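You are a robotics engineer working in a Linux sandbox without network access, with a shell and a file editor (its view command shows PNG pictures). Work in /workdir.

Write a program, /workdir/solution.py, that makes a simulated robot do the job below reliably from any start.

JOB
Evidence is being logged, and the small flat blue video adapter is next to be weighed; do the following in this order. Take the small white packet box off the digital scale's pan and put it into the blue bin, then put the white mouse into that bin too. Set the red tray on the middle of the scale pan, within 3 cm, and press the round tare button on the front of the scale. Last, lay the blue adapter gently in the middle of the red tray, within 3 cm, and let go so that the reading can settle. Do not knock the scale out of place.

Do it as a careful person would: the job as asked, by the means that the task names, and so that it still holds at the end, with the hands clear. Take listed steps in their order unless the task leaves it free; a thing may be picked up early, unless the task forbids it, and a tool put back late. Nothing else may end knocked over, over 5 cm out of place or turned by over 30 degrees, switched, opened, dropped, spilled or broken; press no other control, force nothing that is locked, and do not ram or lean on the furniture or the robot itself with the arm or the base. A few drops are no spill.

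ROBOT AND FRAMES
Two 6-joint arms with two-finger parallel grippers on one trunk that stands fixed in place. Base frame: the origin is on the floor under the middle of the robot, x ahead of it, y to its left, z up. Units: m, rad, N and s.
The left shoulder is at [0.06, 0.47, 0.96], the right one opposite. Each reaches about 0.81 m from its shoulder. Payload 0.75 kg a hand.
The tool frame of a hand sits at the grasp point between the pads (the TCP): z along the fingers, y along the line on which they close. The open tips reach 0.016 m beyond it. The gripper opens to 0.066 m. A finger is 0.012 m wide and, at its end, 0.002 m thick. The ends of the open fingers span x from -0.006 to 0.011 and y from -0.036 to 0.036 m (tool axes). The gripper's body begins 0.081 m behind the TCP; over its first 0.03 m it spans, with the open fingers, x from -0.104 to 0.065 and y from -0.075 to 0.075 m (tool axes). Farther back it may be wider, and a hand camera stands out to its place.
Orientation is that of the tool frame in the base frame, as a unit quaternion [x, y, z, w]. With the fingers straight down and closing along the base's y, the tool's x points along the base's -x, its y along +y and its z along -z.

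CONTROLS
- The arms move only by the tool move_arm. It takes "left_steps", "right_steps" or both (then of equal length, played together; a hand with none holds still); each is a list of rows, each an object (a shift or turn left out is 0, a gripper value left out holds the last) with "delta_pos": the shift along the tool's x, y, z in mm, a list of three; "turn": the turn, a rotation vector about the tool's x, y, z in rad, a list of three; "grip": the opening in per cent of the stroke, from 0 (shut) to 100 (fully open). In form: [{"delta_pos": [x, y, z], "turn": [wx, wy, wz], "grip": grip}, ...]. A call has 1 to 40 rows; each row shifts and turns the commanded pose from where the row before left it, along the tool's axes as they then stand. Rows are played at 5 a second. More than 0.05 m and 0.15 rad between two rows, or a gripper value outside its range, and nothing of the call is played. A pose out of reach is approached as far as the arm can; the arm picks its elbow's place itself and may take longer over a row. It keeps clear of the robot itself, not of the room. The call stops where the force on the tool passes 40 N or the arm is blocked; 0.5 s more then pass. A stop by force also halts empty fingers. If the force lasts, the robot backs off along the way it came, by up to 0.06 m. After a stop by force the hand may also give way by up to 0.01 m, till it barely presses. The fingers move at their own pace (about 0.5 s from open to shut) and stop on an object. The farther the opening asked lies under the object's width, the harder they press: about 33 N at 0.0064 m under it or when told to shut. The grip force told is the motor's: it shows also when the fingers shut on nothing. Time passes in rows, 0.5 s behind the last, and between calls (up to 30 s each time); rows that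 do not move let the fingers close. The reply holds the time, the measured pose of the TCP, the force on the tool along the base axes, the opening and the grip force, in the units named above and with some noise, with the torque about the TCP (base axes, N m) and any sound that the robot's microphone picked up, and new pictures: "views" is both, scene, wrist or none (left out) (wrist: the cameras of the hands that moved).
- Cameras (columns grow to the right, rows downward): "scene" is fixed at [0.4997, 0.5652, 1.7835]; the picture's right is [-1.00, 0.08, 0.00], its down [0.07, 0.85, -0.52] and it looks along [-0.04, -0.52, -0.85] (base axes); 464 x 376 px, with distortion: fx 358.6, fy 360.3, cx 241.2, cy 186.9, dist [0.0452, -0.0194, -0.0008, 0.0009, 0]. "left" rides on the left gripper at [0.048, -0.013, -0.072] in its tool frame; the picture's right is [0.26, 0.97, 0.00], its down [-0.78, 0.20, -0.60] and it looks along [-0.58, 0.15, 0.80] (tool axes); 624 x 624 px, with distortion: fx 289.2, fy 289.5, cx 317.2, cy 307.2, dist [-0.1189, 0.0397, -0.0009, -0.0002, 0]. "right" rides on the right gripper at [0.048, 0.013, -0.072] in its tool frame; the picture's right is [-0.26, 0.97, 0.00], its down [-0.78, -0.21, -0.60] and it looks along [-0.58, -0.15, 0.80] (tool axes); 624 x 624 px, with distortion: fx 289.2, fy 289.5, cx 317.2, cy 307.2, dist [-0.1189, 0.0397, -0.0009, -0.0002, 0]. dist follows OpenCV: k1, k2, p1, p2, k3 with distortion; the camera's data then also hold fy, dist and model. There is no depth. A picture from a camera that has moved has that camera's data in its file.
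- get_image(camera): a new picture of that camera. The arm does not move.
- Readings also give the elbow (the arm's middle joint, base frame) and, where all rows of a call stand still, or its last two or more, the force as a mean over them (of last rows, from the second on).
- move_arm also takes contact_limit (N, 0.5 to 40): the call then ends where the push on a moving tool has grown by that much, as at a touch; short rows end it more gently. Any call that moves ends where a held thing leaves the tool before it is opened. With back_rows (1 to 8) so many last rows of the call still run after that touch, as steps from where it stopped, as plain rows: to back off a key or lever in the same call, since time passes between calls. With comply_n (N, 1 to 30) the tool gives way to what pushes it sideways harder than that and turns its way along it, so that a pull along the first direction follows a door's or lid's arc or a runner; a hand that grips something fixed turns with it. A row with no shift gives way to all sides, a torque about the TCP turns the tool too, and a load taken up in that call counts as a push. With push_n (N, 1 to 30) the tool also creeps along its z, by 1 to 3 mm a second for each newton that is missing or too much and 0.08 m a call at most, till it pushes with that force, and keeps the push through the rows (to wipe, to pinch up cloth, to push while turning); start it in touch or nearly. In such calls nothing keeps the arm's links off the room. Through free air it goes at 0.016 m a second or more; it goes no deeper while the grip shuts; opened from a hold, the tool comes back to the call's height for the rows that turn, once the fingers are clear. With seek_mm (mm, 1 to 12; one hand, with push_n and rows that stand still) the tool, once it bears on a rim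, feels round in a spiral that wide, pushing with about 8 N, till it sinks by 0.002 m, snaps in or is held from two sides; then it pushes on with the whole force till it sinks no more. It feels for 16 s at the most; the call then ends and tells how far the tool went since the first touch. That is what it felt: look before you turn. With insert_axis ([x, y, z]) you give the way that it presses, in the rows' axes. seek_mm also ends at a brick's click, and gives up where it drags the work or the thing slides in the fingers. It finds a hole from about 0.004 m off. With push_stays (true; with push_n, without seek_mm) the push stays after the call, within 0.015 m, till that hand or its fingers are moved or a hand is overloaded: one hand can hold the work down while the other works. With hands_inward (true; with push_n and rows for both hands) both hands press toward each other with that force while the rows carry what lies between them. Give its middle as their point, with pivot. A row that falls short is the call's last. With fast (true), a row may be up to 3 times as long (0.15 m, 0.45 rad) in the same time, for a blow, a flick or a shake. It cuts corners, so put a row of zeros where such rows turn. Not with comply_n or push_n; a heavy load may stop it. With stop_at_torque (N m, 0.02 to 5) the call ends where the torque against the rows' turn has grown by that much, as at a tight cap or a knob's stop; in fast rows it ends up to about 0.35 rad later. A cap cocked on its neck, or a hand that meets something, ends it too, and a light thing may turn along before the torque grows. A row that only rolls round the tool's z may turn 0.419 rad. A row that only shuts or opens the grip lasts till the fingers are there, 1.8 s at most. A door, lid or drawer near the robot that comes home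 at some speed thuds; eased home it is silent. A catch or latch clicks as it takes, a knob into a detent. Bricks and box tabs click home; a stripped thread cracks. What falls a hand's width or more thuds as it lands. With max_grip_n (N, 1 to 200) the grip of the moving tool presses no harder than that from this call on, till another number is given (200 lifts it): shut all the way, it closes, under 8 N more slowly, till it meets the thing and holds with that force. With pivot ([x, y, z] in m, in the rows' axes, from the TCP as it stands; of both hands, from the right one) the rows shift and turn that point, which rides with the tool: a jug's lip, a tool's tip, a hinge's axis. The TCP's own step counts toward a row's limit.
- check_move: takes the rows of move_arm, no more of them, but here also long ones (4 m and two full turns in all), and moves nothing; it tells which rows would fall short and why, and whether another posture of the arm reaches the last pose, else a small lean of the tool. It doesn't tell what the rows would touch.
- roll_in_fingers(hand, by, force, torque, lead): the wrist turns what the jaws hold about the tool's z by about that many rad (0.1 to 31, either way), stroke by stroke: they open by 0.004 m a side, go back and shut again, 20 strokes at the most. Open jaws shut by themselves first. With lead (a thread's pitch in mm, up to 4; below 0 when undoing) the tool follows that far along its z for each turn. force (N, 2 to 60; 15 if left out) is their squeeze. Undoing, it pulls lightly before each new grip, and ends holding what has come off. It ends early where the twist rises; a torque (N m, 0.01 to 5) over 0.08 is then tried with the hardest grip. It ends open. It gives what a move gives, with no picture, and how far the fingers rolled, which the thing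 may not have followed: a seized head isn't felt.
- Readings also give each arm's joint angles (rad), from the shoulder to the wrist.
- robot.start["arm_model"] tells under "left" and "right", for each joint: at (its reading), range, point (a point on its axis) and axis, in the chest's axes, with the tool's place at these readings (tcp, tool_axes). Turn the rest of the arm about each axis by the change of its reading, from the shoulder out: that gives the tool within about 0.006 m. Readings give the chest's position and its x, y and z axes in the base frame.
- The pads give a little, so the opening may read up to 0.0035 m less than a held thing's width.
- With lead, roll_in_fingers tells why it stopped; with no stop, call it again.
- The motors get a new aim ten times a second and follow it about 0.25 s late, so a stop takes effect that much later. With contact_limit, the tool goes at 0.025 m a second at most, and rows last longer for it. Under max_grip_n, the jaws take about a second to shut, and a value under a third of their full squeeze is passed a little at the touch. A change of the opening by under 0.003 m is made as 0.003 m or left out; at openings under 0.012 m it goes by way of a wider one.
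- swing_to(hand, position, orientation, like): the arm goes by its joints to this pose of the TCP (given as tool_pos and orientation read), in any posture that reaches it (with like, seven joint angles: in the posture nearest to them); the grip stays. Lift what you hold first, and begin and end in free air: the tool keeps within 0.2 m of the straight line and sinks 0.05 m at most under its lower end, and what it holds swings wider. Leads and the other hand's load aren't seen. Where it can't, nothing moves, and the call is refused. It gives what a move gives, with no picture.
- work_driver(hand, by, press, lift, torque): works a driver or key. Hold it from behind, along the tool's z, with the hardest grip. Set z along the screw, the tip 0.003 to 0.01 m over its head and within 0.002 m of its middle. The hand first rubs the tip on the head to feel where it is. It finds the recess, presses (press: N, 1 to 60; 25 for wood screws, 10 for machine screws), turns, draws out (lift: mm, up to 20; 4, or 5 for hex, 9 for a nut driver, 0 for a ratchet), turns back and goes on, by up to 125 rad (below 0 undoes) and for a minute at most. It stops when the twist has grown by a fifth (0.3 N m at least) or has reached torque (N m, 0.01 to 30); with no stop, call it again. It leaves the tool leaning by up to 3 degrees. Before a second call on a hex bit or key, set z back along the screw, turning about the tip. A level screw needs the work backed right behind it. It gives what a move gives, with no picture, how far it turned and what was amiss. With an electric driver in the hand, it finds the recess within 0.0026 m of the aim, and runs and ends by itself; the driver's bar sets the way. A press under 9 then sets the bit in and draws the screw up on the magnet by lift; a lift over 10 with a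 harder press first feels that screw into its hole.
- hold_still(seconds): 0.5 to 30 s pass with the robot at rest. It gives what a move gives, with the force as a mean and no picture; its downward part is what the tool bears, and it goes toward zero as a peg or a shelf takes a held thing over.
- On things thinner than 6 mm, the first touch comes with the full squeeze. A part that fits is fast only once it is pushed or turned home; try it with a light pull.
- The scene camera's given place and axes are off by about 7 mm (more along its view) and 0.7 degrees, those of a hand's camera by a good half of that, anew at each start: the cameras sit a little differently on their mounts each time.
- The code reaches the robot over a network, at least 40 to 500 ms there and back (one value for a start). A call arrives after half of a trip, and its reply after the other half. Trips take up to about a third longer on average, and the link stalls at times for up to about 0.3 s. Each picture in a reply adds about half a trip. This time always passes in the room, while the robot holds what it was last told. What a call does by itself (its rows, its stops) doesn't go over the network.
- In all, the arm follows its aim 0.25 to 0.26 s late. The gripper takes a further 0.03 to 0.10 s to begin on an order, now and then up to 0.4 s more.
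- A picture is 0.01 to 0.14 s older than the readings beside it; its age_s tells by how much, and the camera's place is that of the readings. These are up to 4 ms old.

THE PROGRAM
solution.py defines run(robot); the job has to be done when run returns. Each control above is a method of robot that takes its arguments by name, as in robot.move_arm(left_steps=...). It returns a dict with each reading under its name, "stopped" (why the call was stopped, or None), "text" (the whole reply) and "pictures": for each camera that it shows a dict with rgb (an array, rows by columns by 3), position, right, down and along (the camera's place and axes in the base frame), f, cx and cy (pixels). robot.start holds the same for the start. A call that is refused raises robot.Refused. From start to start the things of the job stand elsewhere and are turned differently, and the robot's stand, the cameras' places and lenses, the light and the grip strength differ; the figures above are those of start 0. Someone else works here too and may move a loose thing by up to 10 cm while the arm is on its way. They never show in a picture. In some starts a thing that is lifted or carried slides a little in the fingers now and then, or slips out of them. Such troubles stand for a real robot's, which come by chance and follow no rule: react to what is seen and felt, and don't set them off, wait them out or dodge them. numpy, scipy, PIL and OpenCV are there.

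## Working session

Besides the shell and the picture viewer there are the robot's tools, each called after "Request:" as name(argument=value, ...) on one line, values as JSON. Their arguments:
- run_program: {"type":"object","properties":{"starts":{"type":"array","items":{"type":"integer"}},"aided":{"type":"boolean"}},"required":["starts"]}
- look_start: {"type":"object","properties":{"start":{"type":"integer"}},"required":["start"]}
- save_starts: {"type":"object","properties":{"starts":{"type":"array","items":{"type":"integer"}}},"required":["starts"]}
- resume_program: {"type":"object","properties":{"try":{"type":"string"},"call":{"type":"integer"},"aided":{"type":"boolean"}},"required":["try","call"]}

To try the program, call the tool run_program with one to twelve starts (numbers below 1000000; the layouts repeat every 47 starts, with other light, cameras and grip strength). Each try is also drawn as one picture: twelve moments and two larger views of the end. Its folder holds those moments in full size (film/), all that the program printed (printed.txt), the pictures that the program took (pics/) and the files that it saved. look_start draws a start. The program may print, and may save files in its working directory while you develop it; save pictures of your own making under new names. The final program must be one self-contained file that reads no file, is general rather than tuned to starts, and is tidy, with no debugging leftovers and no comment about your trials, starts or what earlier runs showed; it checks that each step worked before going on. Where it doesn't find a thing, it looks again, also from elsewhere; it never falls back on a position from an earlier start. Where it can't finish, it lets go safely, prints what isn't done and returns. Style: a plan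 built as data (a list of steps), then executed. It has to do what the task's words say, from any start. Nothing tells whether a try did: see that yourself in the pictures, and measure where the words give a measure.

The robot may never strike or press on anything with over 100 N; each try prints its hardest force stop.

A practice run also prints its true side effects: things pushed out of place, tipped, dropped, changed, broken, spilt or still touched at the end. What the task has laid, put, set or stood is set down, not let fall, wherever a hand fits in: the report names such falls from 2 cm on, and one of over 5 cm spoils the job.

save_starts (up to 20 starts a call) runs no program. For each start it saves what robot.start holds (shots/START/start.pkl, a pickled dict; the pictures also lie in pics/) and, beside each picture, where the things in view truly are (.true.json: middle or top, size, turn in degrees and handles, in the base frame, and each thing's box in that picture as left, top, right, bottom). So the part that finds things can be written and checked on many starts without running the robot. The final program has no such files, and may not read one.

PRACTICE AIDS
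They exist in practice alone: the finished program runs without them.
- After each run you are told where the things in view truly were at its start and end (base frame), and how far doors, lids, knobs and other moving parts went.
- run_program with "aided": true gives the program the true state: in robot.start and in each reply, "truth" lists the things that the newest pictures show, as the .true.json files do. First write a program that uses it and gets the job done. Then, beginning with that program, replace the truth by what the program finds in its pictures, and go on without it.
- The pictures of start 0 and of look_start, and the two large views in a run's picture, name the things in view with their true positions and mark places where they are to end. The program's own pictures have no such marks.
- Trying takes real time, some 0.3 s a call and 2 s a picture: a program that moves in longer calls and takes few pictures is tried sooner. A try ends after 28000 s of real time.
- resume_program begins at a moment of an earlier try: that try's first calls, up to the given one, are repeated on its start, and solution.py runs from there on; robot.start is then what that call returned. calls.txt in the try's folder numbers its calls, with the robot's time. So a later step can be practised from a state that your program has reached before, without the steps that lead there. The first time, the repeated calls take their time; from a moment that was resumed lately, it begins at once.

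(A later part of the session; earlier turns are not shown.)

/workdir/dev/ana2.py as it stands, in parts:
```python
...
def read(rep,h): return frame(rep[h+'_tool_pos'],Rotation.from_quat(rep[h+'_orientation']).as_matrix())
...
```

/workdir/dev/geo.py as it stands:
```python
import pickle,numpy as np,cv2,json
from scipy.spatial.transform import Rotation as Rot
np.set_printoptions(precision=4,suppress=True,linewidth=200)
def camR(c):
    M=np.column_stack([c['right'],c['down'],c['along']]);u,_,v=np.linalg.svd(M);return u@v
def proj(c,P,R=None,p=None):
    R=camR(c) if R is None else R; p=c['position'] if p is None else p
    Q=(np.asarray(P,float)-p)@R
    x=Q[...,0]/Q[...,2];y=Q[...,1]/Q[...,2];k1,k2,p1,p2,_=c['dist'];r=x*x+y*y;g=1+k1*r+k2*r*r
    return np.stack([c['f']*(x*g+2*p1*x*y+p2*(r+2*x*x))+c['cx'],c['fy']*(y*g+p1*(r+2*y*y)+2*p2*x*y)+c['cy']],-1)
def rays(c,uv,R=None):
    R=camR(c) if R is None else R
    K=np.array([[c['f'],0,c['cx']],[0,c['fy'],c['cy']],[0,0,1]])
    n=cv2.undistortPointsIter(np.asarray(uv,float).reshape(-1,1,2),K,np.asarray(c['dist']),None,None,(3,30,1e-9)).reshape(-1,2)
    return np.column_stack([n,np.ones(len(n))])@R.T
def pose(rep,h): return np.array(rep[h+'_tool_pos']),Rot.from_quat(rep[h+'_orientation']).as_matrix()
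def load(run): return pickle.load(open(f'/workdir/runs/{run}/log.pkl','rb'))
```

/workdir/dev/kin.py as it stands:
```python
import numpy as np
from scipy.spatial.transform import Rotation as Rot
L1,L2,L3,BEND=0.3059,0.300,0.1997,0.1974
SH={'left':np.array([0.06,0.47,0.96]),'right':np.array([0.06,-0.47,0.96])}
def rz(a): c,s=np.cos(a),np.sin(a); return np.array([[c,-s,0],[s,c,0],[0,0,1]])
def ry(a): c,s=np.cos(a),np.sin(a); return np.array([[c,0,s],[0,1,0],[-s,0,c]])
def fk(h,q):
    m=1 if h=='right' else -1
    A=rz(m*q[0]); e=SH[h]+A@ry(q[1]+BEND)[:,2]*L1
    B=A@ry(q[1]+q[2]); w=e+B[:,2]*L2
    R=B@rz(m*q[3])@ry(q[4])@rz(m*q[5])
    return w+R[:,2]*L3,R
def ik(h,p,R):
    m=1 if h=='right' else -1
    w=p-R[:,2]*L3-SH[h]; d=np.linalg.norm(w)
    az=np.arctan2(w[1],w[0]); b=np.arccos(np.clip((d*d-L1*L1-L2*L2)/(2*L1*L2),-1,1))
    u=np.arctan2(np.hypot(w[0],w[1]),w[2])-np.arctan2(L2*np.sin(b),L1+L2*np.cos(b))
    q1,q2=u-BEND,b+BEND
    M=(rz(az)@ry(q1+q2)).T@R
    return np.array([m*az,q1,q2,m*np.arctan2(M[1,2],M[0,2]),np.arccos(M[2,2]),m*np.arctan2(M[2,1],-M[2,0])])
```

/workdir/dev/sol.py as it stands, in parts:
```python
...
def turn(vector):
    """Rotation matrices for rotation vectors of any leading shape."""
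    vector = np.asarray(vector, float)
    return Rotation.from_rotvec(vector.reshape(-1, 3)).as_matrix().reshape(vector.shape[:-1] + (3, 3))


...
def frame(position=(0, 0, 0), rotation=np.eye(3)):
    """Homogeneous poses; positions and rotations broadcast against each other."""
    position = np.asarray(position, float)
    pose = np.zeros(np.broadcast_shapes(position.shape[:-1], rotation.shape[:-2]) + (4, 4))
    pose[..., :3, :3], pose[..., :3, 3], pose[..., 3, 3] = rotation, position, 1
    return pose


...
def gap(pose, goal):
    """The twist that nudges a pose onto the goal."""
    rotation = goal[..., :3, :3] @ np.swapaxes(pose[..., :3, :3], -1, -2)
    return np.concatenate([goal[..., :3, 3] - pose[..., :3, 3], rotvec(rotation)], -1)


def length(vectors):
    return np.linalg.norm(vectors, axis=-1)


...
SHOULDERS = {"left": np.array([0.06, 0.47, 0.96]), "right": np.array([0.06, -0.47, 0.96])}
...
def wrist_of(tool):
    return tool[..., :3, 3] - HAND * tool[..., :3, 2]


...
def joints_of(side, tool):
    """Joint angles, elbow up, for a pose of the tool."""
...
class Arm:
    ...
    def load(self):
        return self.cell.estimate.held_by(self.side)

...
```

```bash
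cd /workdir/dev; cat debug.py; cat fake.py; cat u3.py; cat mont.py; ls ../runs/006_start1 | head -80
```

```text
# ======== development only
import pickle as _pk, time as _time, traceback as _tb
_LOG = open("dbg.txt", "w")
_CALLS = []
np.set_printoptions(precision=3, suppress=True, linewidth=220)
_NAMES={'parcel scale':'scale','parts bin':'bin','reject tray':'tray','screen wipes box':'box','mouse':'mouse','video adapter':'adapter'}
_T = {}
def _d(*a): print(*a, file=_LOG, flush=True)
def _truth(things):
    for t in things or []:
        n=_NAMES.get(t['name'])
        if n is None or (n=='mouse' and abs(t['centre'][0]-0.52)<0.06 and t['yaw']==-95 and t['centre'][1]<-0.35): continue
        _T[n]=t
class _Spy:
    def __init__(s, r): s.r=r; s.start=r.start; s.Refused=r.Refused; s.n=0; s.t=0; _truth(r.start.get('truth')); _CALLS.append(('start',{},r.start))
    def __getattr__(s, k):
        f=getattr(s.r,k)
        def g(**kw):
            rep=f(**kw); s.n+=1; _truth(rep.get('truth')); _CALLS.append((k,kw,rep)); s.t=rep.get('t',s.t)
            extra=[l for l in rep['text'].split('\n') if not l.startswith(('t:','left','right','chest','truth')) and k!='get_image']
            if rep.get('stopped') or extra: _d('   #%d'%s.n,'STOP' if rep.get('stopped') else 'text',rep.get('stopped'),str(extra)[:300])
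            return rep
        return g
def _draw(view):
    im=np.ascontiguousarray(view.picture.rgb[...,::-1]);B=view.bodies()
    for n,e in view.edges(list(B)).items():
        e.search(4);tot=e.pull(B[n][1],1.5)[1]
        for u,f,o in zip(e.pixels,tot,e.outline): cv2.circle(im,tuple(np.round(u).astype(int)),1,((0,255,0) if o else (255,255,0)) if f>0.2 else (255,0,255),-1)
    return im
def _wrap(cls,name,fn):
    old=getattr(cls,name)
    setattr(cls,name,lambda self,*a,**k: fn(old,self,*a,**k))
def _study(old,self,picture,wanted):
    t=_time.process_time();res=old(self,picture,wanted);est=self.estimate;v=View(picture,est);B=v.bodies();out=''
    for n,e in v.edges(list(B)).items():
        e.search(4);sup=np.minimum(e.pull(B[n][1],1.5)[1][e.outline]/0.4,1).mean()
        out+=' | %s%s %.2f/%.1f'%(str(n)[:3],'' if n in res else '?',sup,e.seen_share)
        if n in _T:
            t_=_T[n];p=est.pose(n);c=middle(n,p) if n!='scale' else p[:3,3]+(-0.02,0,0.21)
            per=180 if n in('box','tray') else 360
            y=(np.degrees(np.arctan2(p[1,0],p[0,0]))-t_['yaw']-90*(n=='scale')+per/2)%per-per/2
            out+=' (%.0f %.0f %.0f y%.0f'%(*((c-t_['centre'])*1000),y)+(' t%.0f/%.0f)'%(np.degrees(np.arccos(min(1,p[2,2]))),t_['tilt']) if est.holders[n] or t_['tilt'] else ')')
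    _d('#%d look %s %s %.1fs'%(self.robot.n,picture.camera,list(wanted),_time.process_time()-t)+out)
    cv2.imwrite('v%03d.jpg'%self.robot.n,_draw(v),[1,85])
    return res
_wrap(Cell,'study',_study)
def _follow(old,self,path,opening=None,touching=False,**k):
    rep=old(self,path,opening,touching,**k);g=gap(path[-1],self.tool)
    _d('   #%d t%.0f %s n%d to %s err %s %s F%s w%.1f%s'%(self.cell.robot.n,self.cell.robot.t,self.side[0],len(path),path[-1][:3,3],np.round(g[:3]*1000,1),np.round(np.degrees(length(g[3:])),1),rep[self.side+'_ft_force'],self.opening*1000,' touch' if touching else ''))
    return rep
_wrap(Arm,'follow',_follow)
def _grip(old,self,o,**k):
    old(self,o,**k);_d('   #%d grip %.0f -> %.1f force %s'%(self.cell.robot.n,o*1000,self.opening*1000,_CALLS[-1][2][self.side+'_grasp_force']))
_wrap(Arm,'grip',_grip)
_bc=best_course
def best_course(transfers,poses):
    t=_time.process_time();c=_bc(transfers,poses)
    _d('plan',[(x.side[0],x.name,x.owner) for x in transfers],'cost %.1f'%c.cost,'tilt %.0f'%np.degrees(np.arccos(-c.grasp[2,2])),'target',c.target[:3,3],'lean %.0f'%np.degrees(np.arccos(min(1,c.target[2,2]))),'%.1fs'%(_time.process_time()-t))
    return c
_init=Setback.__init__
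def _sb(self,*a): _d('SETBACK',*a); _init(self,*a)
Setback.__init__=_sb
_run=run
def run(robot):
    try: _run(_Spy(robot))
    except Exception: _d(_tb.format_exc()); print(_tb.format_exc()[-600:])
    finally:
        for c in _CALLS:
            for p in c[2].get('pictures',{}).values(): p['rgb']=cv2.imencode('.png',p['rgb'],[16,1])[1]
        _pk.dump(_CALLS,open('calls.pkl','wb'))
# kinematic stand-in to catch plain errors: replays start pictures, moves perfectly
from ana2 import *
import sol
st,T=shot(2)
class R:
    start=st;Refused=RuntimeError
    def __init__(s): s.p={h:read(st,h) for h in SHOULDERS};s.w={h:0.066 for h in SHOULDERS};s.n=0
    def move_arm(s,left_steps=(),right_steps=(),**k):
        for h,rows in(('left',left_steps),('right',right_steps)):
            assert len(rows)<=40
            for r in rows:
                d=np.array(r.get('delta_pos',[0,0,0]))/1000;w=np.array(r.get('turn',[0,0,0]));assert length(d)<=0.05 and length(w)<=0.15
                s.p[h]=s.p[h]@frame(d,turn(w))
                if 'grip' in r: s.w[h]=max(r['grip']*0.00066,s.width if r['grip']==0 else 0)
            s.n+=len(rows)
        o=dict(stopped=None)
        for h in SHOULDERS: o.update({h+'_tool_pos':s.p[h][:3,3],h+'_orientation':Rotation.from_matrix(s.p[h][:3,:3]).as_quat(),h+'_gripper_width':s.w[h]})
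        return o
r=R();c=Cell(r)
for n,p in T.items(): c.estimate.put(n,p,RESTING)
c.look=lambda *a:set(SHAPES)
for step in PLAN:
    r.width=HANDLING[step.name].width if hasattr(step,'name') else 0;t=time.time()
    print(step,carry_out(step,c),r.n,time.time()-t)
from ana2 import *
import sys
def desc(c,name,poses):
    t=np.degrees(np.arccos(-c.grasp[2,2]));hold=inv(c.grasp)@poses[name];tool=c.target@inv(hold)
    low=apply(c.target,SHAPES[name].corners)[:,2].min()-(poses[c.owner][2,3]+SURFACES[c.owner][0])
    return '%s %5.1f t%2.0f l%2.0f d%2.0f'%(c.side[0],c.cost,t,np.degrees(np.arccos(min(1,c.target[2,2]))),low*1000)
def settle(n,c,P): P[n]=resting(n,about(2,np.arctan2(c.target[1,0],c.target[0,0])),np.r_[middle(n,c.target)[:2],P[c.owner][2,3]+SURFACES[c.owner][0]])
for s in eval(sys.argv[1]):
    st,P=shot(s);t=time.time();out='%2d '%s
    if len(P)<6: print(s,'missing');continue
    for n,o,ce in(('box','bin',False),('mouse','bin',False),('tray','scale',True),('adapter','tray',True)):
        side='left' if n=='adapter' else 'right'
        c=best_course([Transfer(side,n,o,ce)],P);out+='| %s '%n[:3]+desc(c,n,P)
        if c.cost>12:
            opts=[best_course([Transfer(a,n,'scale',False),Transfer(other_side(a),n,o,ce)],P) for a in(['left'] if o=='bin' else ['right'])]
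            r=opts[0];out+=' R:'+desc(r,n,P)
            if r.cost<c.cost:
                settle(n,r,P);side=other_side(r.side)
                c=best_course([Transfer(side,n,o,ce)],P);out+=' >'+desc(c,n,P)
        if n=='box':
            c=best_course([Transfer(side,n,o,ce),Transfer(side,'mouse',o,ce)],P);out+=' J:'+desc(c,n,P)
        settle(n,c,P)
    print(out,'%.0fs'%(time.time()-t),flush=True)
import sys,cv2,numpy as np
def mont(files,cols,out,scale=1.0,labels=None):
    ims=[cv2.imread(f) if isinstance(f,str) else f for f in files]
    h=max(i.shape[0] for i in ims);w=max(i.shape[1] for i in ims)
    rows=(len(ims)+cols-1)//cols
    M=np.zeros((rows*h,cols*w,3),np.uint8)
    for k,i in enumerate(ims):
        i=i.copy()
        if labels: cv2.putText(i,str(labels[k]),(5,20),0,0.6,(0,255,255),2)
        M[k//cols*h:k//cols*h+i.shape[0],k%cols*w:k%cols*w+i.shape[1]]=i
    if scale!=1: M=cv2.resize(M,None,fx=scale,fy=scale,interpolation=cv2.INTER_AREA if scale<1 else cv2.INTER_CUBIC)
    cv2.imwrite(out,M)
if __name__=='__main__':
    mont(sys.argv[4:],int(sys.argv[1]),sys.argv[2],float(sys.argv[3]),[ '/'.join(f.split('/')[-3:]).replace('/pics','').replace('.png','') for f in sys.argv[4:]])
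calls.pkl
calls.txt
dbg.txt
film
film.png
pics
printed.txt
solution.py
v000.jpg
v003.jpg
v004.jpg
v005.jpg
v008.jpg
v015.jpg
v024.jpg
v028.jpg
v031.jpg
v032.jpg
v035.jpg
v041.jpg
v043.jpg
v046.jpg
v049.jpg
v052.jpg
v054.jpg
v055.jpg
v060.jpg
v066.jpg
v068.jpg
v071.jpg
v074.jpg
v077.jpg
v079.jpg
v080.jpg
v085.jpg
```

```bash
cd /workdir/runs/006_start1; cut -c1-260 dbg.txt
```

```text
#0 look scene ['scale', 'box'] 1.6s | sca 0.95/0.8 (25 -17 -0 y-0)
   #1 t4 l n7 to [0.3  0.48 1.12] err [-1.4 -0.6 -0.9] 0.3 F[8.4, -0.5, 9.3] w66.0
   #2 t7 r n8 to [ 0.31 -0.38  1.12] err [-0.1 -0.4  0.5] 0.6 F[10.9, 4.4, 10.0] w66.0
#3 look scene ['scale', 'box'] 1.2s | sca 0.94/1.0 (23 -13 -0 y-1) | box 1.00/1.0 (22 -13 -0 y-0)
#4 look right ['bin', 'tray', 'mouse'] 6.7s | sca 0.99/0.3 (21 -11 -0 y-1) | bin 0.92/0.9 (15 -13 -0 y-1) | tra 1.00/1.0 (9 -11 1 y-2) | mou 1.00/1.0 (11 -7 1 y-2) | 0 0.81/1.0 | 1 1.00/1.0
#5 look left ['adapter'] 1.4s | sca? 1.00/0.1 (20 -10 -0 y-1) | ada 1.00/1.0 (26 -5 0 y-3) | 0 1.00/1.0 | 1 0.74/1.0
plan [('r', 'box', 'bin')] cost 0.7 tilt 32 target [ 0.604 -0.303  0.847] lean 0 1.8s
   #6 t23 r n14 to [ 0.489 -0.069  1.077] err [-3.8  2.7  6.3] 0.5 F[6.1, 7.7, 10.0] w66.0
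   #7 t24 r n1 to [ 0.489 -0.069  1.077] err [ 1.1 -0.3  1.9] 0.2 F[4.9, 7.0, 8.5] w66.0
#8 look right ['box'] 2.1s | sca 0.96/0.3 (18 -10 -0 y-1) | box 1.00/1.0 (16 -10 -0 y-1) | bin 1.00/0.4 (14 -12 -0 y-1) | 0 0.69/1.0 | 1 1.00/1.0
   #9 t28 r n2 to [ 0.487 -0.069  1.077] err [ 0.8  3.7 -8.9] 1.0 F[14.4, 16.9, 9.1] w66.0
   #10 t30 r n1 to [ 0.487 -0.069  1.077] err [  0.3   0.3 -13.1] 1.4 F[20.1, 27.7, 11.0] w66.0
   #11 t31 r n1 to [ 0.487 -0.069  1.077] err [-0.8  1.3  2.4] 0.4 F[7.5, 11.6, 1.0] w66.0
   #12 t32 r n3 to [ 0.503 -0.069  1.051] err [-0.7 -2.3 -4.3] 0.4 F[-7.2, -9.9, -5.0] w66.0
   #13 t34 r n1 to [ 0.503 -0.069  1.051] err [-0.2 -2.7 11.6] 0.6 F[-20.2, -25.9, -13.5] w66.0
   #14 t35 r n1 to [ 0.503 -0.069  1.051] err [-0.6  1.8 -1.8] 0.3 F[-6.0, -9.5, -1.7] w66.0
#15 look right [] 0.5s | sca 0.90/0.3 (17 -10 -0 y-1) | box 1.00/1.0 (16 -10 0 y-1) | bin? 0.76/0.2 (14 -11 -0 y-1) | 0 0.72/0.7 | 1 1.00/1.0
   #16 t37 r n1 to [ 0.506 -0.07   1.047] err [ 1.1 -1.1 -0.3] 0.2 F[2.2, 4.4, 2.9] w66.0
   #17 t38 r n1 to [ 0.506 -0.07   1.047] err [ 0.5 -0.1 -3.7] 0.5 F[16.7, 19.5, 8.7] w66.0
   #18 t40 r n1 to [ 0.506 -0.07   1.047] err [-0.5  1.2  8.3] 0.8 F[11.3, 14.5, 5.2] w66.0
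   #19 t41 r n1 to [ 0.506 -0.07   1.047] err [-0.3  0.3 -9.4] 0.8 F[20.3, 26.6, 9.2] w66.0
   #20 t43 r n6 to [ 0.521 -0.07   1.021] err [ 1.  -0.9  7.5] 0.7 F[-19.3, -19.8, -7.7] w66.0
   #21 t44 r n1 to [ 0.521 -0.07   1.021] err [-0.3 -0.4 -4. ] 0.4 F[7.6, 8.5, 8.4] w66.0
   #22 t45 r n1 to [ 0.521 -0.07   1.021] err [-0.5 -1.3  3. ] 0.4 F[-7.2, -9.3, -1.4] w66.0
   #23 t47 r n1 to [ 0.521 -0.07   1.021] err [-0.4  1.4 -1.6] 0.1 F[6.8, 8.5, 7.6] w66.0
#24 look right [] 0.6s | sca? 0.83/0.2 (17 -10 -0 y-1) | box 0.99/1.0 (16 -11 -0 y-1) | bin? 1.00/0.1 (14 -11 -0 y-1) | 0? 0.89/0.2 | 1 0.94/1.0
   #25 grip 0 -> 49.3 force 12.9
   #26 t52 r n4 to [ 0.505 -0.068  1.042] err [ -0.    0.9 -12. ] 1.1 F[-0.2, -0.8, -12.5] w49.3
   #27 t53 r n1 to [ 0.505 -0.068  1.042] err [ 0.   0.8 -0.5] 0.3 F[-0.5, -2.4, -11.3] w49.3
#28 look right [] 0.3s | sca? 0.94/0.2 (16 -10 -0 y-1) | box 0.96/1.0 (17 -10 1 y-0 t1/1) | bin? 0.81/0.2 (14 -11 -0 y-1) | 1? 0.89/0.3
plan [('r', 'box', 'bin'), ('r', 'mouse', 'bin')] cost 1.0 tilt 90 target [ 0.574 -0.226  0.848] lean 0 5.0s
   #29 t62 r n12 to [ 0.553 -0.228  1.018] err [-2.7 -1.2  6. ] 0.9 F[6.9, 5.0, 6.9] w49.3
   #30 t63 r n1 to [ 0.553 -0.228  1.018] err [-0.3 -1.8  4.9] 0.7 F[-18.7, -11.8, -8.9] w49.3
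#31 look scene [] 0.4s | sca 0.93/0.9 (17 -10 -0 y-1) | bin 1.00/0.5 (14 -12 -0 y-1) | tra? 0.73/0.3 (8 -12 1 y-1) | mou 1.00/1.0 (10 -8 1 y-1) | ada 0.96/1.0 (23 -5 -0 y-3)
#32 look right [] 0.3s | sca? 0.98/0.1 (16 -10 0 y-1) | box 0.97/1.0 (13 -11 0 y-0 t1/1) | bin? 0.96/0.2 (13 -11 -0 y-1) | 1? 0.93/0.3
   #33 t67 r n4 to [ 0.559 -0.228  0.979] err [-0.4  1.1 -0.3] 0.5 F[3.3, 2.7, 6.1] w49.3
   #34 t69 r n4 to [ 0.567 -0.227  0.934] err [-0.6  0.2  0.4] 0.4 F[3.9, 2.7, 6.2] w49.3
#35 look right [] 0.3s | sca? 1.00/0.0 (16 -10 -0 y-1) | box 0.99/0.9 (12 -11 2 y0 t0/1) | bin? 0.91/0.1 (12 -12 -0 y-1) | 1? 0.84/0.3
   #36 t71 r n1 to [ 0.566 -0.227  0.931] err [ 0.4 -1.2 -0.4] 0.5 F[3.8, 3.6, 6.0] w49.3
   #37 t73 r n7 to [ 0.568 -0.227  0.917] err [0.8 0.9 0.2] 0.4 F[5.7, 4.8, 6.5] w49.3 touch
   #38 grip 62 -> 62.2 force 0.0
   #39 t78 r n5 to [ 0.562 -0.227  0.957] err [-1.8  1.7 -5.9] 0.5 F[-1.4, -1.7, -10.6] w62.2
   #40 t80 r n6 to [ 0.552 -0.228  1.016] err [0.7 0.7 0.5] 0.3 F[4.8, 1.9, -6.2] w62.2
#41 look right ['box'] 1.6s | sca? 1.00/0.1 (16 -10 0 y-1) | box 1.00/0.8 (12 -12 3 y-1) | bin 1.00/0.4 (12 -12 0 y-1) | 0 0.82/1.0 | 1 0.91/1.0
plan [('r', 'mouse', 'bin')] cost 0.6 tilt 6 target [ 0.596 -0.32   0.85 ] lean 3 1.8s
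   #42 t87 r n12 to [ 0.359 -0.316  0.923] err [ 0.5 -1.2  5.5] 1.4 F[2.7, 0.6, 8.1] w66.0
#43 look right ['mouse'] 5.6s | sca? 0.94/0.1 (16 -10 0 y-1) | box 1.00/0.5 (10 -12 2 y-1) | bin 1.00/0.6 (11 -11 0 y-1) | tra 1.00/0.4 (6 -9 1 y-1) | mou 0.94/1.0 (8 -8 1 y-2) | 0 1.00/1.0 | 1 1.00/1.0
   #44 t94 r n1 to [ 0.357 -0.315  0.923] err [-1.7  1.2 -0.5] 0.2 F[-13.5, -7.3, -2.0] w66.0
   #45 t96 r n3 to [ 0.355 -0.316  0.893] err [0.1 0.9 0.1] 0.0 F[2.0, 2.6, 7.3] w66.0
#46 look right [] 0.4s | bin 0.99/0.4 (11 -11 -0 y-1) | tra? 1.00/0.2 (5 -9 0 y-0) | mou 0.92/1.0 (8 -8 2 y-2) | 0 0.98/1.0 | 1 1.00/1.0
   #47 t98 r n1 to [ 0.355 -0.316  0.888] err [ 0.5 -0.5 -0.4] 0.2 F[2.0, 2.1, 7.5] w66.0
   #48 t101 r n8 to [ 0.353 -0.317  0.858] err [0.4 0.2 0.3] 0.4 F[3.9, 0.8, 6.8] w66.0
#49 look right [] 0.4s | bin? 1.00/0.3 (11 -11 -0 y-1) | tra? 1.00/0.1 (5 -8 0 y-0) | mou 0.74/1.0 (8 -7 1 y-2) | 0 0.88/0.9 | 1 1.00/1.0
   #50 grip 0 -> 60.9 force 23.0
   #51 t105 r n4 to [ 0.354 -0.317  0.888] err [-1. -0. -4.] 0.6 F[-0.4, -0.1, -12.4] w60.9
#52 look right [] 0.4s | bin 1.00/0.3 (11 -12 -0 y-1) | tra? 0.98/0.2 (5 -8 0 y0) | mou 0.76/1.0 (7 -8 3 y-1 t3/0) | 0? 0.97/0.7 | 1? 1.00/0.9
plan [('r', 'mouse', 'bin')] cost 0.5 tilt 90 target [ 0.593 -0.32   0.851] lean 5 1.3s
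   #53 t115 r n33 to [ 0.593 -0.319  0.968] err [ 0.7 -1.8  0.7] 0.3 F[26.8, 7.7, 7.3] w60.9
#54 look scene [] 0.5s | sca 0.93/1.0 (15 -10 -0 y-1) | box 1.00/0.7 (9 -13 3 y-1) | bin 0.94/0.6 (11 -13 -0 y-1) | tra 0.86/0.2 (5 -9 1 y0) | mou 1.00/0.4 (5 -13 2 y-1 t5/3) | ada 0.95/1.0 (23 -5 0 y-3)
#55 look right [] 0.6s | box 0.98/0.5 (9 -13 3 y-1) | bin? 0.97/0.3 (8 -13 -0 y-1) | tra? 0.95/0.2 (3 -10 1 y-0) | mou 0.76/1.0 (6 -12 6 y-0 t4/3) | 0? 0.63/0.7 | 1? 0.72/0.9
   #56 t119 r n4 to [ 0.59  -0.322  0.928] err [ -1.2   0.9 -11.1] 1.2 F[33.7, 8.5, 1.0] w60.9
   #57 t120 r n1 to [ 0.59  -0.322  0.928] err [-0.8 -0.7 -1.2] 0.1 F[5.7, 2.8, -7.6] w60.9
   #58 t122 r n4 to [ 0.59  -0.322  0.883] err [ 1.7 -0.3 11.4] 1.5 F[6.9, 1.0, 6.5] w60.9
   #59 t123 r n1 to [ 0.59  -0.322  0.883] err [-1.5 -0.1 -0.9] 0.5 F[-28.0, -7.2, -3.7] w60.9
#60 look right [] 0.5s | box? 1.00/0.3 (9 -13 3 y-1) | bin? 0.92/0.1 (8 -13 -0 y-2) | mou 0.86/1.0 (5 -12 3 y0 t5/4) | 0? 0.10/0.7 | 1? 0.22/0.9
   #61 t125 r n1 to [ 0.59  -0.321  0.881] err [1.1 0.3 0.8] 0.6 F[-26.1, -7.3, -1.5] w60.9
   #62 t128 r n8 to [ 0.59  -0.321  0.867] err [-1.3  1.8 -0.3] 0.1 F[-1.1, -0.6, 5.3] w60.9 touch
   #63 grip 66 -> 66.0 force 0.0
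   #64 t132 r n5 to [ 0.589 -0.319  0.906] err [-2.1  0.3 -7.9] 1.2 F[-3.1, -1.4, -10.1] w66.0
   #65 t134 r n6 to [ 0.589 -0.319  0.966] err [ 0.2 -1.3  1.4] 0.5 F[-4.5, -1.5, -10.0] w66.0
#66 look right ['mouse'] 3.8s | box 0.98/0.5 (9 -13 3 y-1) | bin 1.00/0.3 (7 -14 -0 y-1) | tra? 0.95/0.2 (2 -10 1 y-1) | mou 1.00/1.0 (6 -13 4 y-1) | 0? 0.57/1.0 | 1 0.81/1.0
plan [('r', 'tray', 'scale')] cost 1.0 tilt 21 target [ 0.524 -0.001  0.945] lean 0 2.5s
   #67 t147 r n22 to [ 0.384 -0.477  0.928] err [-2.6 -0.2  2.6] 1.4 F[2.1, 0.6, 7.5] w32.6
#68 look right ['tray'] 1.7s | bin? 1.00/0.1 (7 -14 -0 y-2) | tra 0.99/0.8 (1 -9 1 y-1) | 0 1.00/1.0 | 1 0.95/1.0
   #69 t150 r n1 to [ 0.383 -0.475  0.928] err [-0.2  0.6 -1.2] 0.3 F[-13.5, -3.0, -3.4] w32.6
   #70 t152 r n3 to [ 0.392 -0.475  0.899] err [ 1.  -0.1  0.8] 0.2 F[2.4, 1.0, 8.1] w32.6
#71 look right [] 0.4s | tra 0.99/0.6 (1 -9 1 y-1) | 0 1.00/1.0 | 1 0.94/1.0
   #72 t154 r n1 to [ 0.393 -0.475  0.895] err [-0.1  0.4  0.1] 0.3 F[2.7, -1.4, 9.1] w32.6
   #73 t156 r n8 to [ 0.403 -0.475  0.866] err [-1.1  1.2 -0.4] 0.6 F[-1.8, -0.5, 7.8] w32.6
#74 look right [] 0.4s | tra 0.99/0.5 (1 -9 1 y-1) | 0 1.00/1.0 | 1 0.95/1.0
   #75 grip 0 -> 2.0 force 23.8
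   #76 t161 r n4 to [ 0.392 -0.473  0.893] err [ 0.6 -0.5  0.1] 0.2 F[0.6, 1.3, -12.4] w2.0
#77 look right [] 0.3s | tra? 0.85/0.2 (1 -10 1 y-3 t1/0) | 0? 1.00/0.4 | 1? 0.73/1.0
plan [('r', 'tray', 'scale')] cost 0.0 tilt 90 target [ 0.524 -0.001  0.945] lean 0 1.3s
   #78 t171 r n31 to [ 0.487 -0.071  1.07 ] err [ 3.3 -1.8  3. ] 2.4 F[-21.3, -22.2, -15.0] w2.0
#79 look scene [] 0.6s | sca 0.92/0.6 (14 -10 -0 y-1) | box 1.00/0.6 (8 -13 3 y-0) | bin 1.00/0.7 (8 -13 -0 y-2) | tra? 1.00/0.3 (14 -12 2 y-3 t1/1) | mou 1.00/0.9 (8 -13 4 y-1) | ada 0.95/1.0 (22 -5 0 y-3)
#80 look right [] 0.4s | sca? 1.00/0.1 (14 -11 0 y-1) | box 0.98/0.6 (8 -11 3 y-1) | bin? 1.00/0.3 (8 -14 -0 y-1) | tra? 0.90/0.2 (12 -12 5 y-3 t2/1) | 0? 1.00/0.4 | 1? 0.70/1.0
   #81 t175 r n5 to [ 0.503 -0.056  1.029] err [ 1.  -1.7 -0.9] 0.4 F[5.4, 5.9, 7.6] w2.0
   #82 t177 r n4 to [ 0.51  -0.049  0.984] err [-0.3 -1.4 -7. ] 0.5 F[11.6, 11.6, 6.2] w2.0
   #83 t178 r n1 to [ 0.51  -0.049  0.984] err [-1.4  0.8  6.1] 0.4 F[-23.9, -25.5, -9.8] w2.0
   #84 t179 r n1 to [ 0.51  -0.049  0.984] err [-0.2  0.7 -2.4] 0.2 F[3.4, 3.9, 5.3] w2.0
#85 look right [] 0.4s | sca? 0.86/0.0 (14 -11 -0 y-1) | box? 1.00/0.1 (8 -12 3 y-1) | tra? 0.88/0.2 (12 -10 4 y-2 t1/1) | 0? 1.00/0.4 | 1? 0.71/1.0
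   #86 t181 r n1 to [ 0.51  -0.049  0.981] err [ 1.5 -0.  -7.3] 0.9 F[26.3, 27.5, 7.6] w2.0
   #87 STOP stopped in row 2 (right hand): the force on the tool passed its limit at 40 N (the readings are from after the stop); the commanded pose is now the measured one ['stops so far: 1, the hardest at 40 N', 'stopped in row 2 (right hand): the force on t
SETBACK the right arm was stopped: stopped in row 2 (right hand): the force on the tool passed its limit at 40 N (the readings are from after the stop); the commanded pose is now the measured one
Traceback (most recent call last):
  File "solution.py", line 1435, in run
    try: _run(_Spy(robot))
         ~~~~^^^^^^^^^^^^^
  File "solution.py", line 1364, in run
    if not carry_out(step, cell):
           ~~~~~~~~~^^^^^^^^^^^^
  File "solution.py", line 1353, in carry_out
    if step.attempt(cell):
       ~~~~~~~~~~~~^^^^^^
  File "solution.py", line 1304, in attempt
    course = self.choose(cell)
  File "solution.py", line 1216, in choose
    sides = [side for side in SHOULDERS if distance(side, self.name) < 0.76]
                                           ~~~~~~~~^^^^^^^^^^^^^^^^^
  File "solution.py", line 1214, in distance
    return length((poses[name][:3, 3] - SHOULDERS[side])[:2])
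                   ~~~~~^^^^^^
KeyError: 'tray'
```

```bash
cd /workdir/dev; cat ana2.py; cat jerr.py | head -60
```

```text
from sol import *
import sol,pickle,json,time
np.set_printoptions(precision=3,suppress=True,linewidth=200)
NAMES={'parcel scale':'scale','parts bin':'bin','reject tray':'tray','screen wipes box':'box','mouse':'mouse','video adapter':'adapter'}
def truth(things,out=None):
    out={} if out is None else out
    for t in things:
        n=NAMES.get(t['name'])
        if n is None: continue
        if n=='mouse' and abs(t['centre'][0]-0.52)<0.06 and t['yaw']==-95 and t['centre'][1]<-0.35: continue
        T=frame([*t['centre'][:2],t['foot_top_z'][0]],about(2,np.radians(t['yaw'])))
        if n=='scale': T=T@frame([0,0.02,0],about(2,np.pi/2))
        if n=='adapter': T=T@frame([0,0.006,0])
        out[n]=T
    return out
def shot(s):
    T={}
    for c in['scene','left','right']: truth(json.load(open(f'/workdir/shots/{s}/pics/000_{c}.true.json'))['things'],T)
    return pickle.load(open(f'/workdir/shots/{s}/start.pkl','rb')),T
def read(rep,h): return frame(rep[h+'_tool_pos'],Rotation.from_quat(rep[h+'_orientation']).as_matrix())
def fresh(st):
    e=Estimate()
    for h in SHOULDERS:
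        e.read_arm(h,read(st,h));e.openings[h]=st[h+'_gripper_width'];e.mounts[h]=inv(read(st,h))@Picture(h,st['pictures'][h]).pose
    return e
def draw(view,z=1,names=None):
    pic=view.picture
    im=cv2.resize(pic.rgb[...,::-1],None,fx=z,fy=z,interpolation=cv2.INTER_CUBIC);B=view.bodies()
    for n,e in view.edges(names or list(B)).items():
        e.search(4);tot=e.pull(B[n][1],1.5)[1]
        for u,f,o in zip(e.pixels,tot,e.outline): cv2.circle(im,tuple(np.round((u+.5)*z-.5).astype(int)),1,((0,255,0) if o else (255,255,0)) if f>0.2 else (255,0,255),-1)
    return im
def err(n,a,b):
    g=gap(b,a);per={'box':180,'tray':180}.get(n,360);y=(np.degrees(g[5])+per/2)%per-per/2
    return '%4.0f %4.0f %3.0f %4.0f'%(*(g[:3]*1000),y)
from geo import *
from kin import *
L=load('004_start0');prev={}
for tag,rep,c in L:
    if c is None: continue
    h,p,R=c
    q=np.delete(rep[h+'_joint angles'],2)
    pf,Rf=fk(h,q); pm,Rm=pose(rep,h)
    qc=ik(h,p,R); qm=ik(h,pm,Rm)
    print('%-8s'%tag,h[0],'fk',np.round((pf-pm)*1000,1),'dq',np.round((qc-prev.get(h,qc))*1000).astype(int),'err',np.round((q-qc)*1000).astype(int))
    prev[h]=qc
```

```bash
cd /workdir/dev; cat > w1.py <<'EOF'
from ana2 import *
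import sys
C=pickle.load(open(f'/workdir/runs/{sys.argv[1]}/calls.pkl','rb'))
cmd={h:read(C[0][2],h) for h in SHOULDERS};prev={}
lo,hi=int(sys.argv[2]),int(sys.argv[3])
for i,(k,kw,rep) in enumerate(C):
    if k!='move_arm': continue
    for h in SHOULDERS:
        rows=kw.get(h+'_steps')
        if not rows: continue
        for r in rows: cmd[h]=cmd[h]@frame(np.array(r.get('delta_pos',[0,0,0]))/1000,turn(r.get('turn',[0,0,0])))
        m=read(rep,h)
        if rep['stopped']: cmd[h]=m
        qc=joints_of(h,cmd[h]);qm=joints_of(h,m);q=np.delete(rep[h+'_joint angles'],2)
        if h=='left': q=q*[-1,1,1,-1,1,-1]
        q=q+[0,0.1974,-0.1974,0,0,0]
        if lo<=i<=hi: print('%3d'%i,h[0],'n%2d'%len(rows),'r %.4f/%.4f'%(length(wrist_of(cmd[h])-SHOULDERS[h]),length(wrist_of(m)-SHOULDERS[h])),'bend %.3f'%q[2],'qm-q',np.round((qm-q)*1000).astype(int)[:3],'dqc',np.round((qc-prev.get(h,(qc,qc))[0])*1000).astype(int),'dq',np.round((qm-prev.get(h,(qm,qm))[1])*1000).astype(int),'lag',np.round((qc-qm)*1000).astype(int),'dx',np.round(gap(m,cmd[h])[:3]*1000,1),'F%.0f'%length(np.array(rep[h+'_ft_force'])))
        prev[h]=qc,qm
EOF
OMP_NUM_THREADS=1 python3 w1.py 006_start1 0 90
```

```text
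  1 l n 8 r 0.3877/0.3889 bend 1.747 qm-q [-2 -2  1] dqc [0 0 0 0 0 0] dq [0 0 0 0 0 0] lag [  8 -11   5  -8  -7  10] dx [-0.9  0.2  1.4] F13
  2 r n 9 r 0.3979/0.4000 bend 1.698 qm-q [ 1 -3  2] dqc [0 0 0 0 0 0] dq [0 0 0 0 0 0] lag [  6 -12   9  -7  -5  -1] dx [-2.2 -0.4  0.3] F15
  6 r n15 r 0.5912/0.5927 bend 0.417 qm-q [ 0 -1  2] dqc [  600  1174 -1267  -476    99   989] dq [  604  1167 -1281  -477   110   984] lag [  2  -5  23  -5 -16   4] dx [ 0.1  0.6 -3.4] F14
  7 r n 2 r 0.5896/0.5919 bend 0.430 qm-q [-1 -1  2] dqc [-17  -8  23  18 -17  -4] dq [-13   0  13  10 -14  -4] lag [ -2 -13  33   3 -20   4] dx [-0.  -1.2 -3. ] F12
  9 r n 3 r 0.5865/0.5896 bend 0.463 qm-q [ 0 -2  3] dqc [ 37 -21  42 -36 -10  65] dq [ 33  -1  34 -25 -11  55] lag [  2 -33  42  -8 -18  14] dx [-2.3 -3.6  6.5] F24
 10 r n 2 r 0.5860/0.5875 bend 0.489 qm-q [ 1 -4  5] dqc [ -5 -20   7  -2   4   8] dq [  0  -8  28 -11  -5  20] lag [ -3 -45  21   1 -10   2] dx [-2.1 -5.4 19.2] F36
 11 r n 2 r 0.5889/0.5909 bend 0.444 qm-q [ 0 -1  2] dqc [ -5 -12 -39  17  14 -20] dq [ -2  -2 -48  16  23 -21] lag [ -6 -54  29   2 -19   4] dx [-1.4 -7.1 22. ] F14
 12 r n 4 r 0.5822/0.5825 bend 0.555 qm-q [ 0 -1  3] dqc [-25  44  87  -5 -97  24] dq [ -27    0  112   -2 -111   32] lag [ -5 -10   4  -1  -5  -3] dx [ 1.8 -2.5  4.7] F13
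 13 r n 2 r 0.5872/0.5876 bend 0.491 qm-q [-1 -2  2] dqc [  4  17 -63   1  35 -24] dq [ -1   8 -65   1  41 -27] lag [  0   0   6  -2 -11  -1] dx [ 1.1  1.  -1. ] F36
 14 r n 2 r 0.5843/0.5856 bend 0.515 qm-q [-1 -3  4] dqc [  5  10  37  -2 -26  18] dq [  5  10  26   0 -25  12] lag [  0   0  17  -4 -12   5] dx [ 0.5  0.2 -5. ] F11
 16 r n 2 r 0.5835/0.5849 bend 0.524 qm-q [ 1 -3  4] dqc [ -9 -15  10  -1  -9   2] dq [-7  0  9  0 -8  3] lag [ -1 -15  18  -5 -13   4] dx [ 0.3 -1.6  3.6] F6
 17 r n 2 r 0.5834/0.5843 bend 0.536 qm-q [1 0 0] dqc [ 6 -5  1 -2 -1 -3] dq [ 4  3  8 -8 -4  1] lag [  1 -23  11   1  -9   0] dx [-1.5 -0.7  9.9] F27
 18 r n 2 r 0.5854/0.5869 bend 0.498 qm-q [ 1 -3  4] dqc [ -3 -13 -25  12  10  -6] dq [  0  -3 -34  10  17  -6] lag [ -2 -33  20   3 -16  -1] dx [-1.2 -2.2 12.9] F19
 19 r n 2 r 0.5818/0.5825 bend 0.553 qm-q [-1 -1  5] dqc [ -3   0  44  -7 -20   6] dq [ -2   0  56  -1 -33   3] lag [ -3 -33   9  -2  -3   3] dx [-0.5 -4.1 16.4] F35
 20 r n 7 r 0.5843/0.5854 bend 0.519 qm-q [ 1 -2  3] dqc [-23  67 -31   4 -40   3] dq [-25  38 -36   5 -26   0] lag [ -1  -4  14  -3 -18   6] dx [ 1.3  0.5 -1.1] F29
 21 r n 2 r 0.5810/0.5827 bend 0.553 qm-q [ 1 -1  3] dqc [  5   1  40  -7 -14   1] dq [  2   1  34  -2 -19   0] lag [  2  -4  20  -8 -12   7] dx [-0.6 -0.3 -3.4] F14
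 22 r n 2 r 0.5835/0.5846 bend 0.531 qm-q [ 0 -2  1] dqc [  1   0 -30  -1  16   1] dq [  1   1 -23  -3  21   2] lag [  3  -5  14  -6 -17   7] dx [ 0.2  1.5 -0.5] F12
 23 r n 2 r 0.5810/0.5833 bend 0.547 qm-q [ 0 -2  1] dqc [ -1  -3  29   6 -25  -1] dq [  2   0  16   1 -21   4] lag [  0  -8  27  -1 -20   2] dx [-0.3 -0.1 -3.8] F13
 25 r n 3 r 0.5810/0.5828 bend 0.553 qm-q [ 0 -1  2] dqc [0 0 0 0 0 0] dq [ 0  1  6  4 -2 -2] lag [  0  -9  21  -5 -18   4] dx [ 0.5 -0.3 -0.8] F20
 26 r n 5 r 0.5833/0.5831 bend 0.543 qm-q [ 0 -4  8] dqc [ 26 -65 -27  -3  67  -7] dq [ 22 -26  -4   1  53  -3] lag [  3 -47  -2  -8  -4   0] dx [-2.3 -1.9 29.4] F13
 27 r n 2 r 0.5843/0.5849 bend 0.527 qm-q [ 0 -2  2] dqc [  0 -13 -12  -5   6  -1] dq [  2  -6 -22  -6  13  -3] lag [  2 -53   7  -7 -11   2] dx [-2.5 -3.3 30. ] F12
 29 r n13 r 0.5048/0.5079 bend 1.152 qm-q [ 0 -2  2] dqc [-340 -301  636  157 -424 -313] dq [-337 -345  625  163 -417 -317] lag [ -2  -9  19 -14 -18   6] dx [ 0.3 -2.9 -0.1] F11
 30 r n 2 r 0.5101/0.5093 bend 1.143 qm-q [-1 -2  2] dqc [  0  20 -32  -1  16 -16] dq [-1  8 -8 -7  3 -9] lag [-1  2 -5 -7 -4 -1] dx [ 2.4 -0.3  1.2] F24
 33 r n 5 r 0.4958/0.4972 bend 1.215 qm-q [ 0 -3  2] dqc [  -1   52   85  -29 -109   62] dq [  -2   50   72  -21 -109   51] lag [  0   5   8 -15  -4  10] dx [ 0.3 -2.3 -4.6] F7
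 34 r n 5 r 0.4882/0.4905 bend 1.253 qm-q [-1 -2  2] dqc [  -6   68   43  -35 -100   41] dq [ -6  69  38 -32 -92  35] lag [ -1   4  13 -17 -13  16] dx [ 0.3 -2.5 -5. ] F8
 36 r n 2 r 0.4864/0.4888 bend 1.262 qm-q [-2 -1  3] dqc [  0   5  10  -3 -19   8] dq [ -1   6   9  -7 -16  18] lag [  0   3  13 -13 -15   6] dx [-0.3 -1.2 -4.7] F8
 37 r n 8 r 0.4843/0.4866 bend 1.274 qm-q [ 0 -1  3] dqc [ -1  22  12  -6 -35   3] dq [  0  22  12 -11 -42   5] lag [-1  2 13 -9 -8  4] dx [-1.2 -2.2 -4.9] F10
 38 r n 3 r 0.4843/0.4867 bend 1.274 qm-q [ 0 -3  3] dqc [0 0 0 0 0 0] dq [0 0 0 0 0 0] lag [-1  2 13 -9 -8  4] dx [-1.3 -2.2 -4.9] F2
 39 r n 6 r 0.4936/0.4916 bend 1.248 qm-q [ 1 -2  1] dqc [ 13 -91 -52  32  98 -44] dq [ 11 -57 -28  25  90 -33] lag [  1 -32 -11  -2   0  -6] dx [ 2.1  1.9 22.3] F11
 40 r n 7 r 0.5098/0.5091 bend 1.145 qm-q [ 1 -1  2] dqc [  4 -79 -95  36 162 -53] dq [   4  -76 -102   39  164  -62] lag [  2 -36  -4  -4  -2   2] dx [-1.2 -0.2 21.4] F8
 42 r n13 r 0.3890/0.3912 bend 1.739 qm-q [-1 -2 -1] dqc [ -71 -220  605  280  233 -516] dq [ -72 -269  591  281  237 -510] lag [ 2 14 10 -5 -6 -4] dx [-2.  -1.2 -7. ] F9
 44 r n 2 r 0.3945/0.3915 bend 1.735 qm-q [ 0 -2  2] dqc [ 12  21 -24   7   2  13] dq [13 19 -1  8 -3  8] lag [  1  16 -13  -6  -2   1] dx [ 3.9  1.4 -2. ] F15
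 45 r n 4 r 0.3777/0.3794 bend 1.787 qm-q [ 0 -1  2] dqc [ -9  43  72  -1 -99  -6] dq [ -3  44  52   0 -95  -1] lag [-5 15  7 -7 -5 -3] dx [-0.9 -3.7 -6.6] F8
 47 r n 2 r 0.3755/0.3772 bend 1.796 qm-q [ 0 -1  2] dqc [ -4   5   9   2 -13 -10] dq [ -4   6  10   0 -15  -4] lag [ -5  13   7  -5  -3 -10] dx [-1.3 -3.5 -6.1] F8
 48 r n 9 r 0.3641/0.3668 bend 1.842 qm-q [-2 -1  0] dqc [  4  50  48   2 -98  -4] dq [  2  53  43   1 -92  -9] lag [-3 11 11 -4 -9 -4] dx [-2.5 -3.3 -6.3] F8
 50 r n 3 r 0.3641/0.3661 bend 1.842 qm-q [ 1 -1  2] dqc [0 0 0 0 0 0] dq [ 2  0  3 -2 -2  4] lag [-5 11  8 -2 -6 -8] dx [-1.7 -3.4 -5.6] F7
 51 r n 5 r 0.3791/0.3772 bend 1.796 qm-q [ 0 -1  2] dqc [  2 -79 -63  -3 107   5] dq [  0 -40 -46   1  97  -1] lag [ -3 -28  -8  -6   4  -2] dx [ 4.7  0.  11.3] F12
 53 r n34 r 0.5845/0.5861 bend 0.510 qm-q [ 1 -2  3] dqc [ -260   600 -1256   145   514  1659] dq [ -265   604 -1285   149   533  1660] lag [  2 -32  20 -10 -15  -3] dx [-0.7 -1.2 11.5] F29
 56 r n 5 r 0.5631/0.5657 bend 0.733 qm-q [ 0 -1  0] dqc [ -10  -39  223   18 -178  -30] dq [  -8  -18  220   12 -177  -25] lag [ -1 -54  24  -4 -16  -8] dx [ 0.1 -1.6 22. ] F35
 57 r n 2 r 0.5638/0.5646 bend 0.740 qm-q [ 1 -2  3] dqc [ -3 -19  -7   2   3  -5] dq [ -4 -24  10   4  -7  -7] lag [  0 -49   7  -6  -6  -6] dx [ 1.1 -0.9 24.7] F10
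 58 r n 5 r 0.5534/0.5545 bend 0.831 qm-q [ 1 -1  0] dqc [   3   63   89    2 -118  -21] dq [   0   12   87    3 -121  -27] lag [ 3  1  9 -7 -3  0] dx [-1.9 -0.2 -3.6] F10
 59 r n 2 r 0.5556/0.5549 bend 0.828 qm-q [ 0  0 -1] dqc [  2  23 -19  -1  14  14] dq [ 1 25 -4  2 11 10] lag [  5   0  -6 -10   0   5] dx [1.1 0.9 1.4] F29
 61 r n 2 r 0.5559/0.5553 bend 0.821 qm-q [ 1 -2  2] dqc [  5  -1  -2 -17 -24   8] dq [  6   0  -3 -15 -15   5] lag [  4  -1  -4 -12  -9   8] dx [2.7 0.7 1.7] F27
 62 r n 9 r 0.5502/0.5510 bend 0.857 qm-q [ 0 -1  1] dqc [ -4  13  46  16 -36  -8] dq [  1   9  35   8 -40   1] lag [-2  2  7 -4 -5 -1] dx [-0.6 -1.9 -3.2] F5
 63 r n 3 r 0.5502/0.5509 bend 0.857 qm-q [ 0 -1  3] dqc [0 0 0 0 0 0] dq [ 0  0  1  1 -3 -1] lag [-1  2  5 -6 -2  0] dx [-0.8 -1.9 -3. ] F3
 64 r n 6 r 0.5601/0.5596 bend 0.787 qm-q [-1 -1  0] dqc [  3 -66 -82  -8 108  27] dq [  0 -20 -72   0 110  22] lag [  2 -44  -4 -14  -4   5] dx [ 4.  -0.7 24.9] F11
 65 r n 7 r 0.5781/0.5771 bend 0.616 qm-q [-1 -1  3] dqc [   0  -29 -175   -9  181   30] dq [   0  -36 -168  -11  174   32] lag [  3 -37 -11 -12   4   3] dx [ 0.6 -0.8 23.4] F11
 67 r n23 r 0.2938/0.2936 bend 2.130 qm-q [ 1 -1  0] dqc [ -239  -892  1521  -166  -914 -1755] dq [ -236  -941  1511  -165  -914 -1758] lag [  0  11  -1 -13   4   6] dx [-0.9 -1.7 -3.7] F8
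 69 r n 2 r 0.3048/0.2999 bend 2.105 qm-q [ 0 -1  1] dqc [ 22  19 -42 -27  35  56] dq [ 19  23 -24 -25  26  56] lag [  2   8 -19 -15  13   6] dx [ 3.6 -1.3  2.8] F14
 70 r n 4 r 0.2946/0.2950 bend 2.121 qm-q [ 0 -3  4] dqc [  -8   87   39    6 -122   -9] dq [  -5   87   19    4 -114   -5] lag [ -1   7   1 -14   5   3] dx [-1.8 -1.9 -3.2] F9
 72 r n 2 r 0.2936/0.2930 bend 2.130 qm-q [ 0 -2  3] dqc [  8  17   4 -13 -16  17] dq [  4  15   8  -4 -22   7] lag [  3  10  -2 -23  11  13] dx [-1.7 -1.5 -3.2] F10
 73 r n 9 r 0.2931/0.2928 bend 2.131 qm-q [ 0 -2  3] dqc [   1  103    2  -11 -100   11] dq [  3 104   1  -8 -90   4] lag [  1   9  -1 -26   1  19] dx [-0.4 -2.  -2.6] F8
 75 r n 3 r 0.2931/0.2927 bend 2.131 qm-q [ 0 -2  3] dqc [0 0 0 0 0 0] dq [ 0  1  0  4  1 -1] lag [  1   8  -2 -30   1  20] dx [-0.1 -2.4 -2.1] F8
 76 r n 5 r 0.2993/0.2954 bend 2.123 qm-q [-1  0  1] dqc [   1 -127  -23   14  117  -12] dq [ -4 -97 -10  13 109 -16] lag [  5 -22 -15 -29   9  24] dx [ 5.2 -1.3 11.6] F12
 78 r n32 r 0.6006/0.6012 bend 0.238 qm-q [ 0 -7 13] dqc [  788   845 -1843   -92  1042   296] dq [  798   830 -1873  -123  1058   325] lag [-4 -8 15  2 -7 -4] dx [ 0.9 -1.9 -0.2] F34
 81 r n 6 r 0.5955/0.5978 bend 0.327 qm-q [ 1 -1  0] dqc [ -10   40  105   40 -148   -4] dq [ -12   47   76   39 -126   -8] lag [ -2 -14  44   3 -28   0] dx [-0.1 -0.5 -5.3] F11
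 82 r n 5 r 0.5862/0.5872 bend 0.498 qm-q [ 0 -2  0] dqc [   5    5  141   -2 -153   26] dq [   1    0  172    1 -171   24] lag [  3  -9  14   0 -10   1] dx [-1.7  1.   1.2] F18
 83 r n 2 r 0.5897/0.5900 bend 0.456 qm-q [ 0 -4  4] dqc [  4   5 -49  -3  29 -15] dq [  5  -1 -39  -2  28 -10] lag [ 2 -3  4 -1 -8 -3] dx [-0.1  1.3  1. ] F36
 84 r n 2 r 0.5878/0.5884 bend 0.482 qm-q [ 1 -1  1] dqc [ -6   6  26   2 -18   7] dq [ -2   3  23   2 -22   3] lag [-2  0  7  0 -4  1] dx [ 0.6 -1.1 -2.6] F7
 86 r n 2 r 0.5827/0.5850 bend 0.527 qm-q [0 0 0] dqc [  3 -61  66 -16 -51  16] dq [ -1 -10  45  -9 -37  12] lag [  2 -50  28  -7 -19   5] dx [-1.3 -1.8 22.1] F39
 87 r n 2 r 0.5833/0.5833 bend 0.545 qm-q [ 0 -3  3] dqc [ 2 31 -8  1  4 -2] dq [  4 -20  21  -6 -15   2] lag [0 0 0 0 0 0] dx [0. 0. 0.] F13
```

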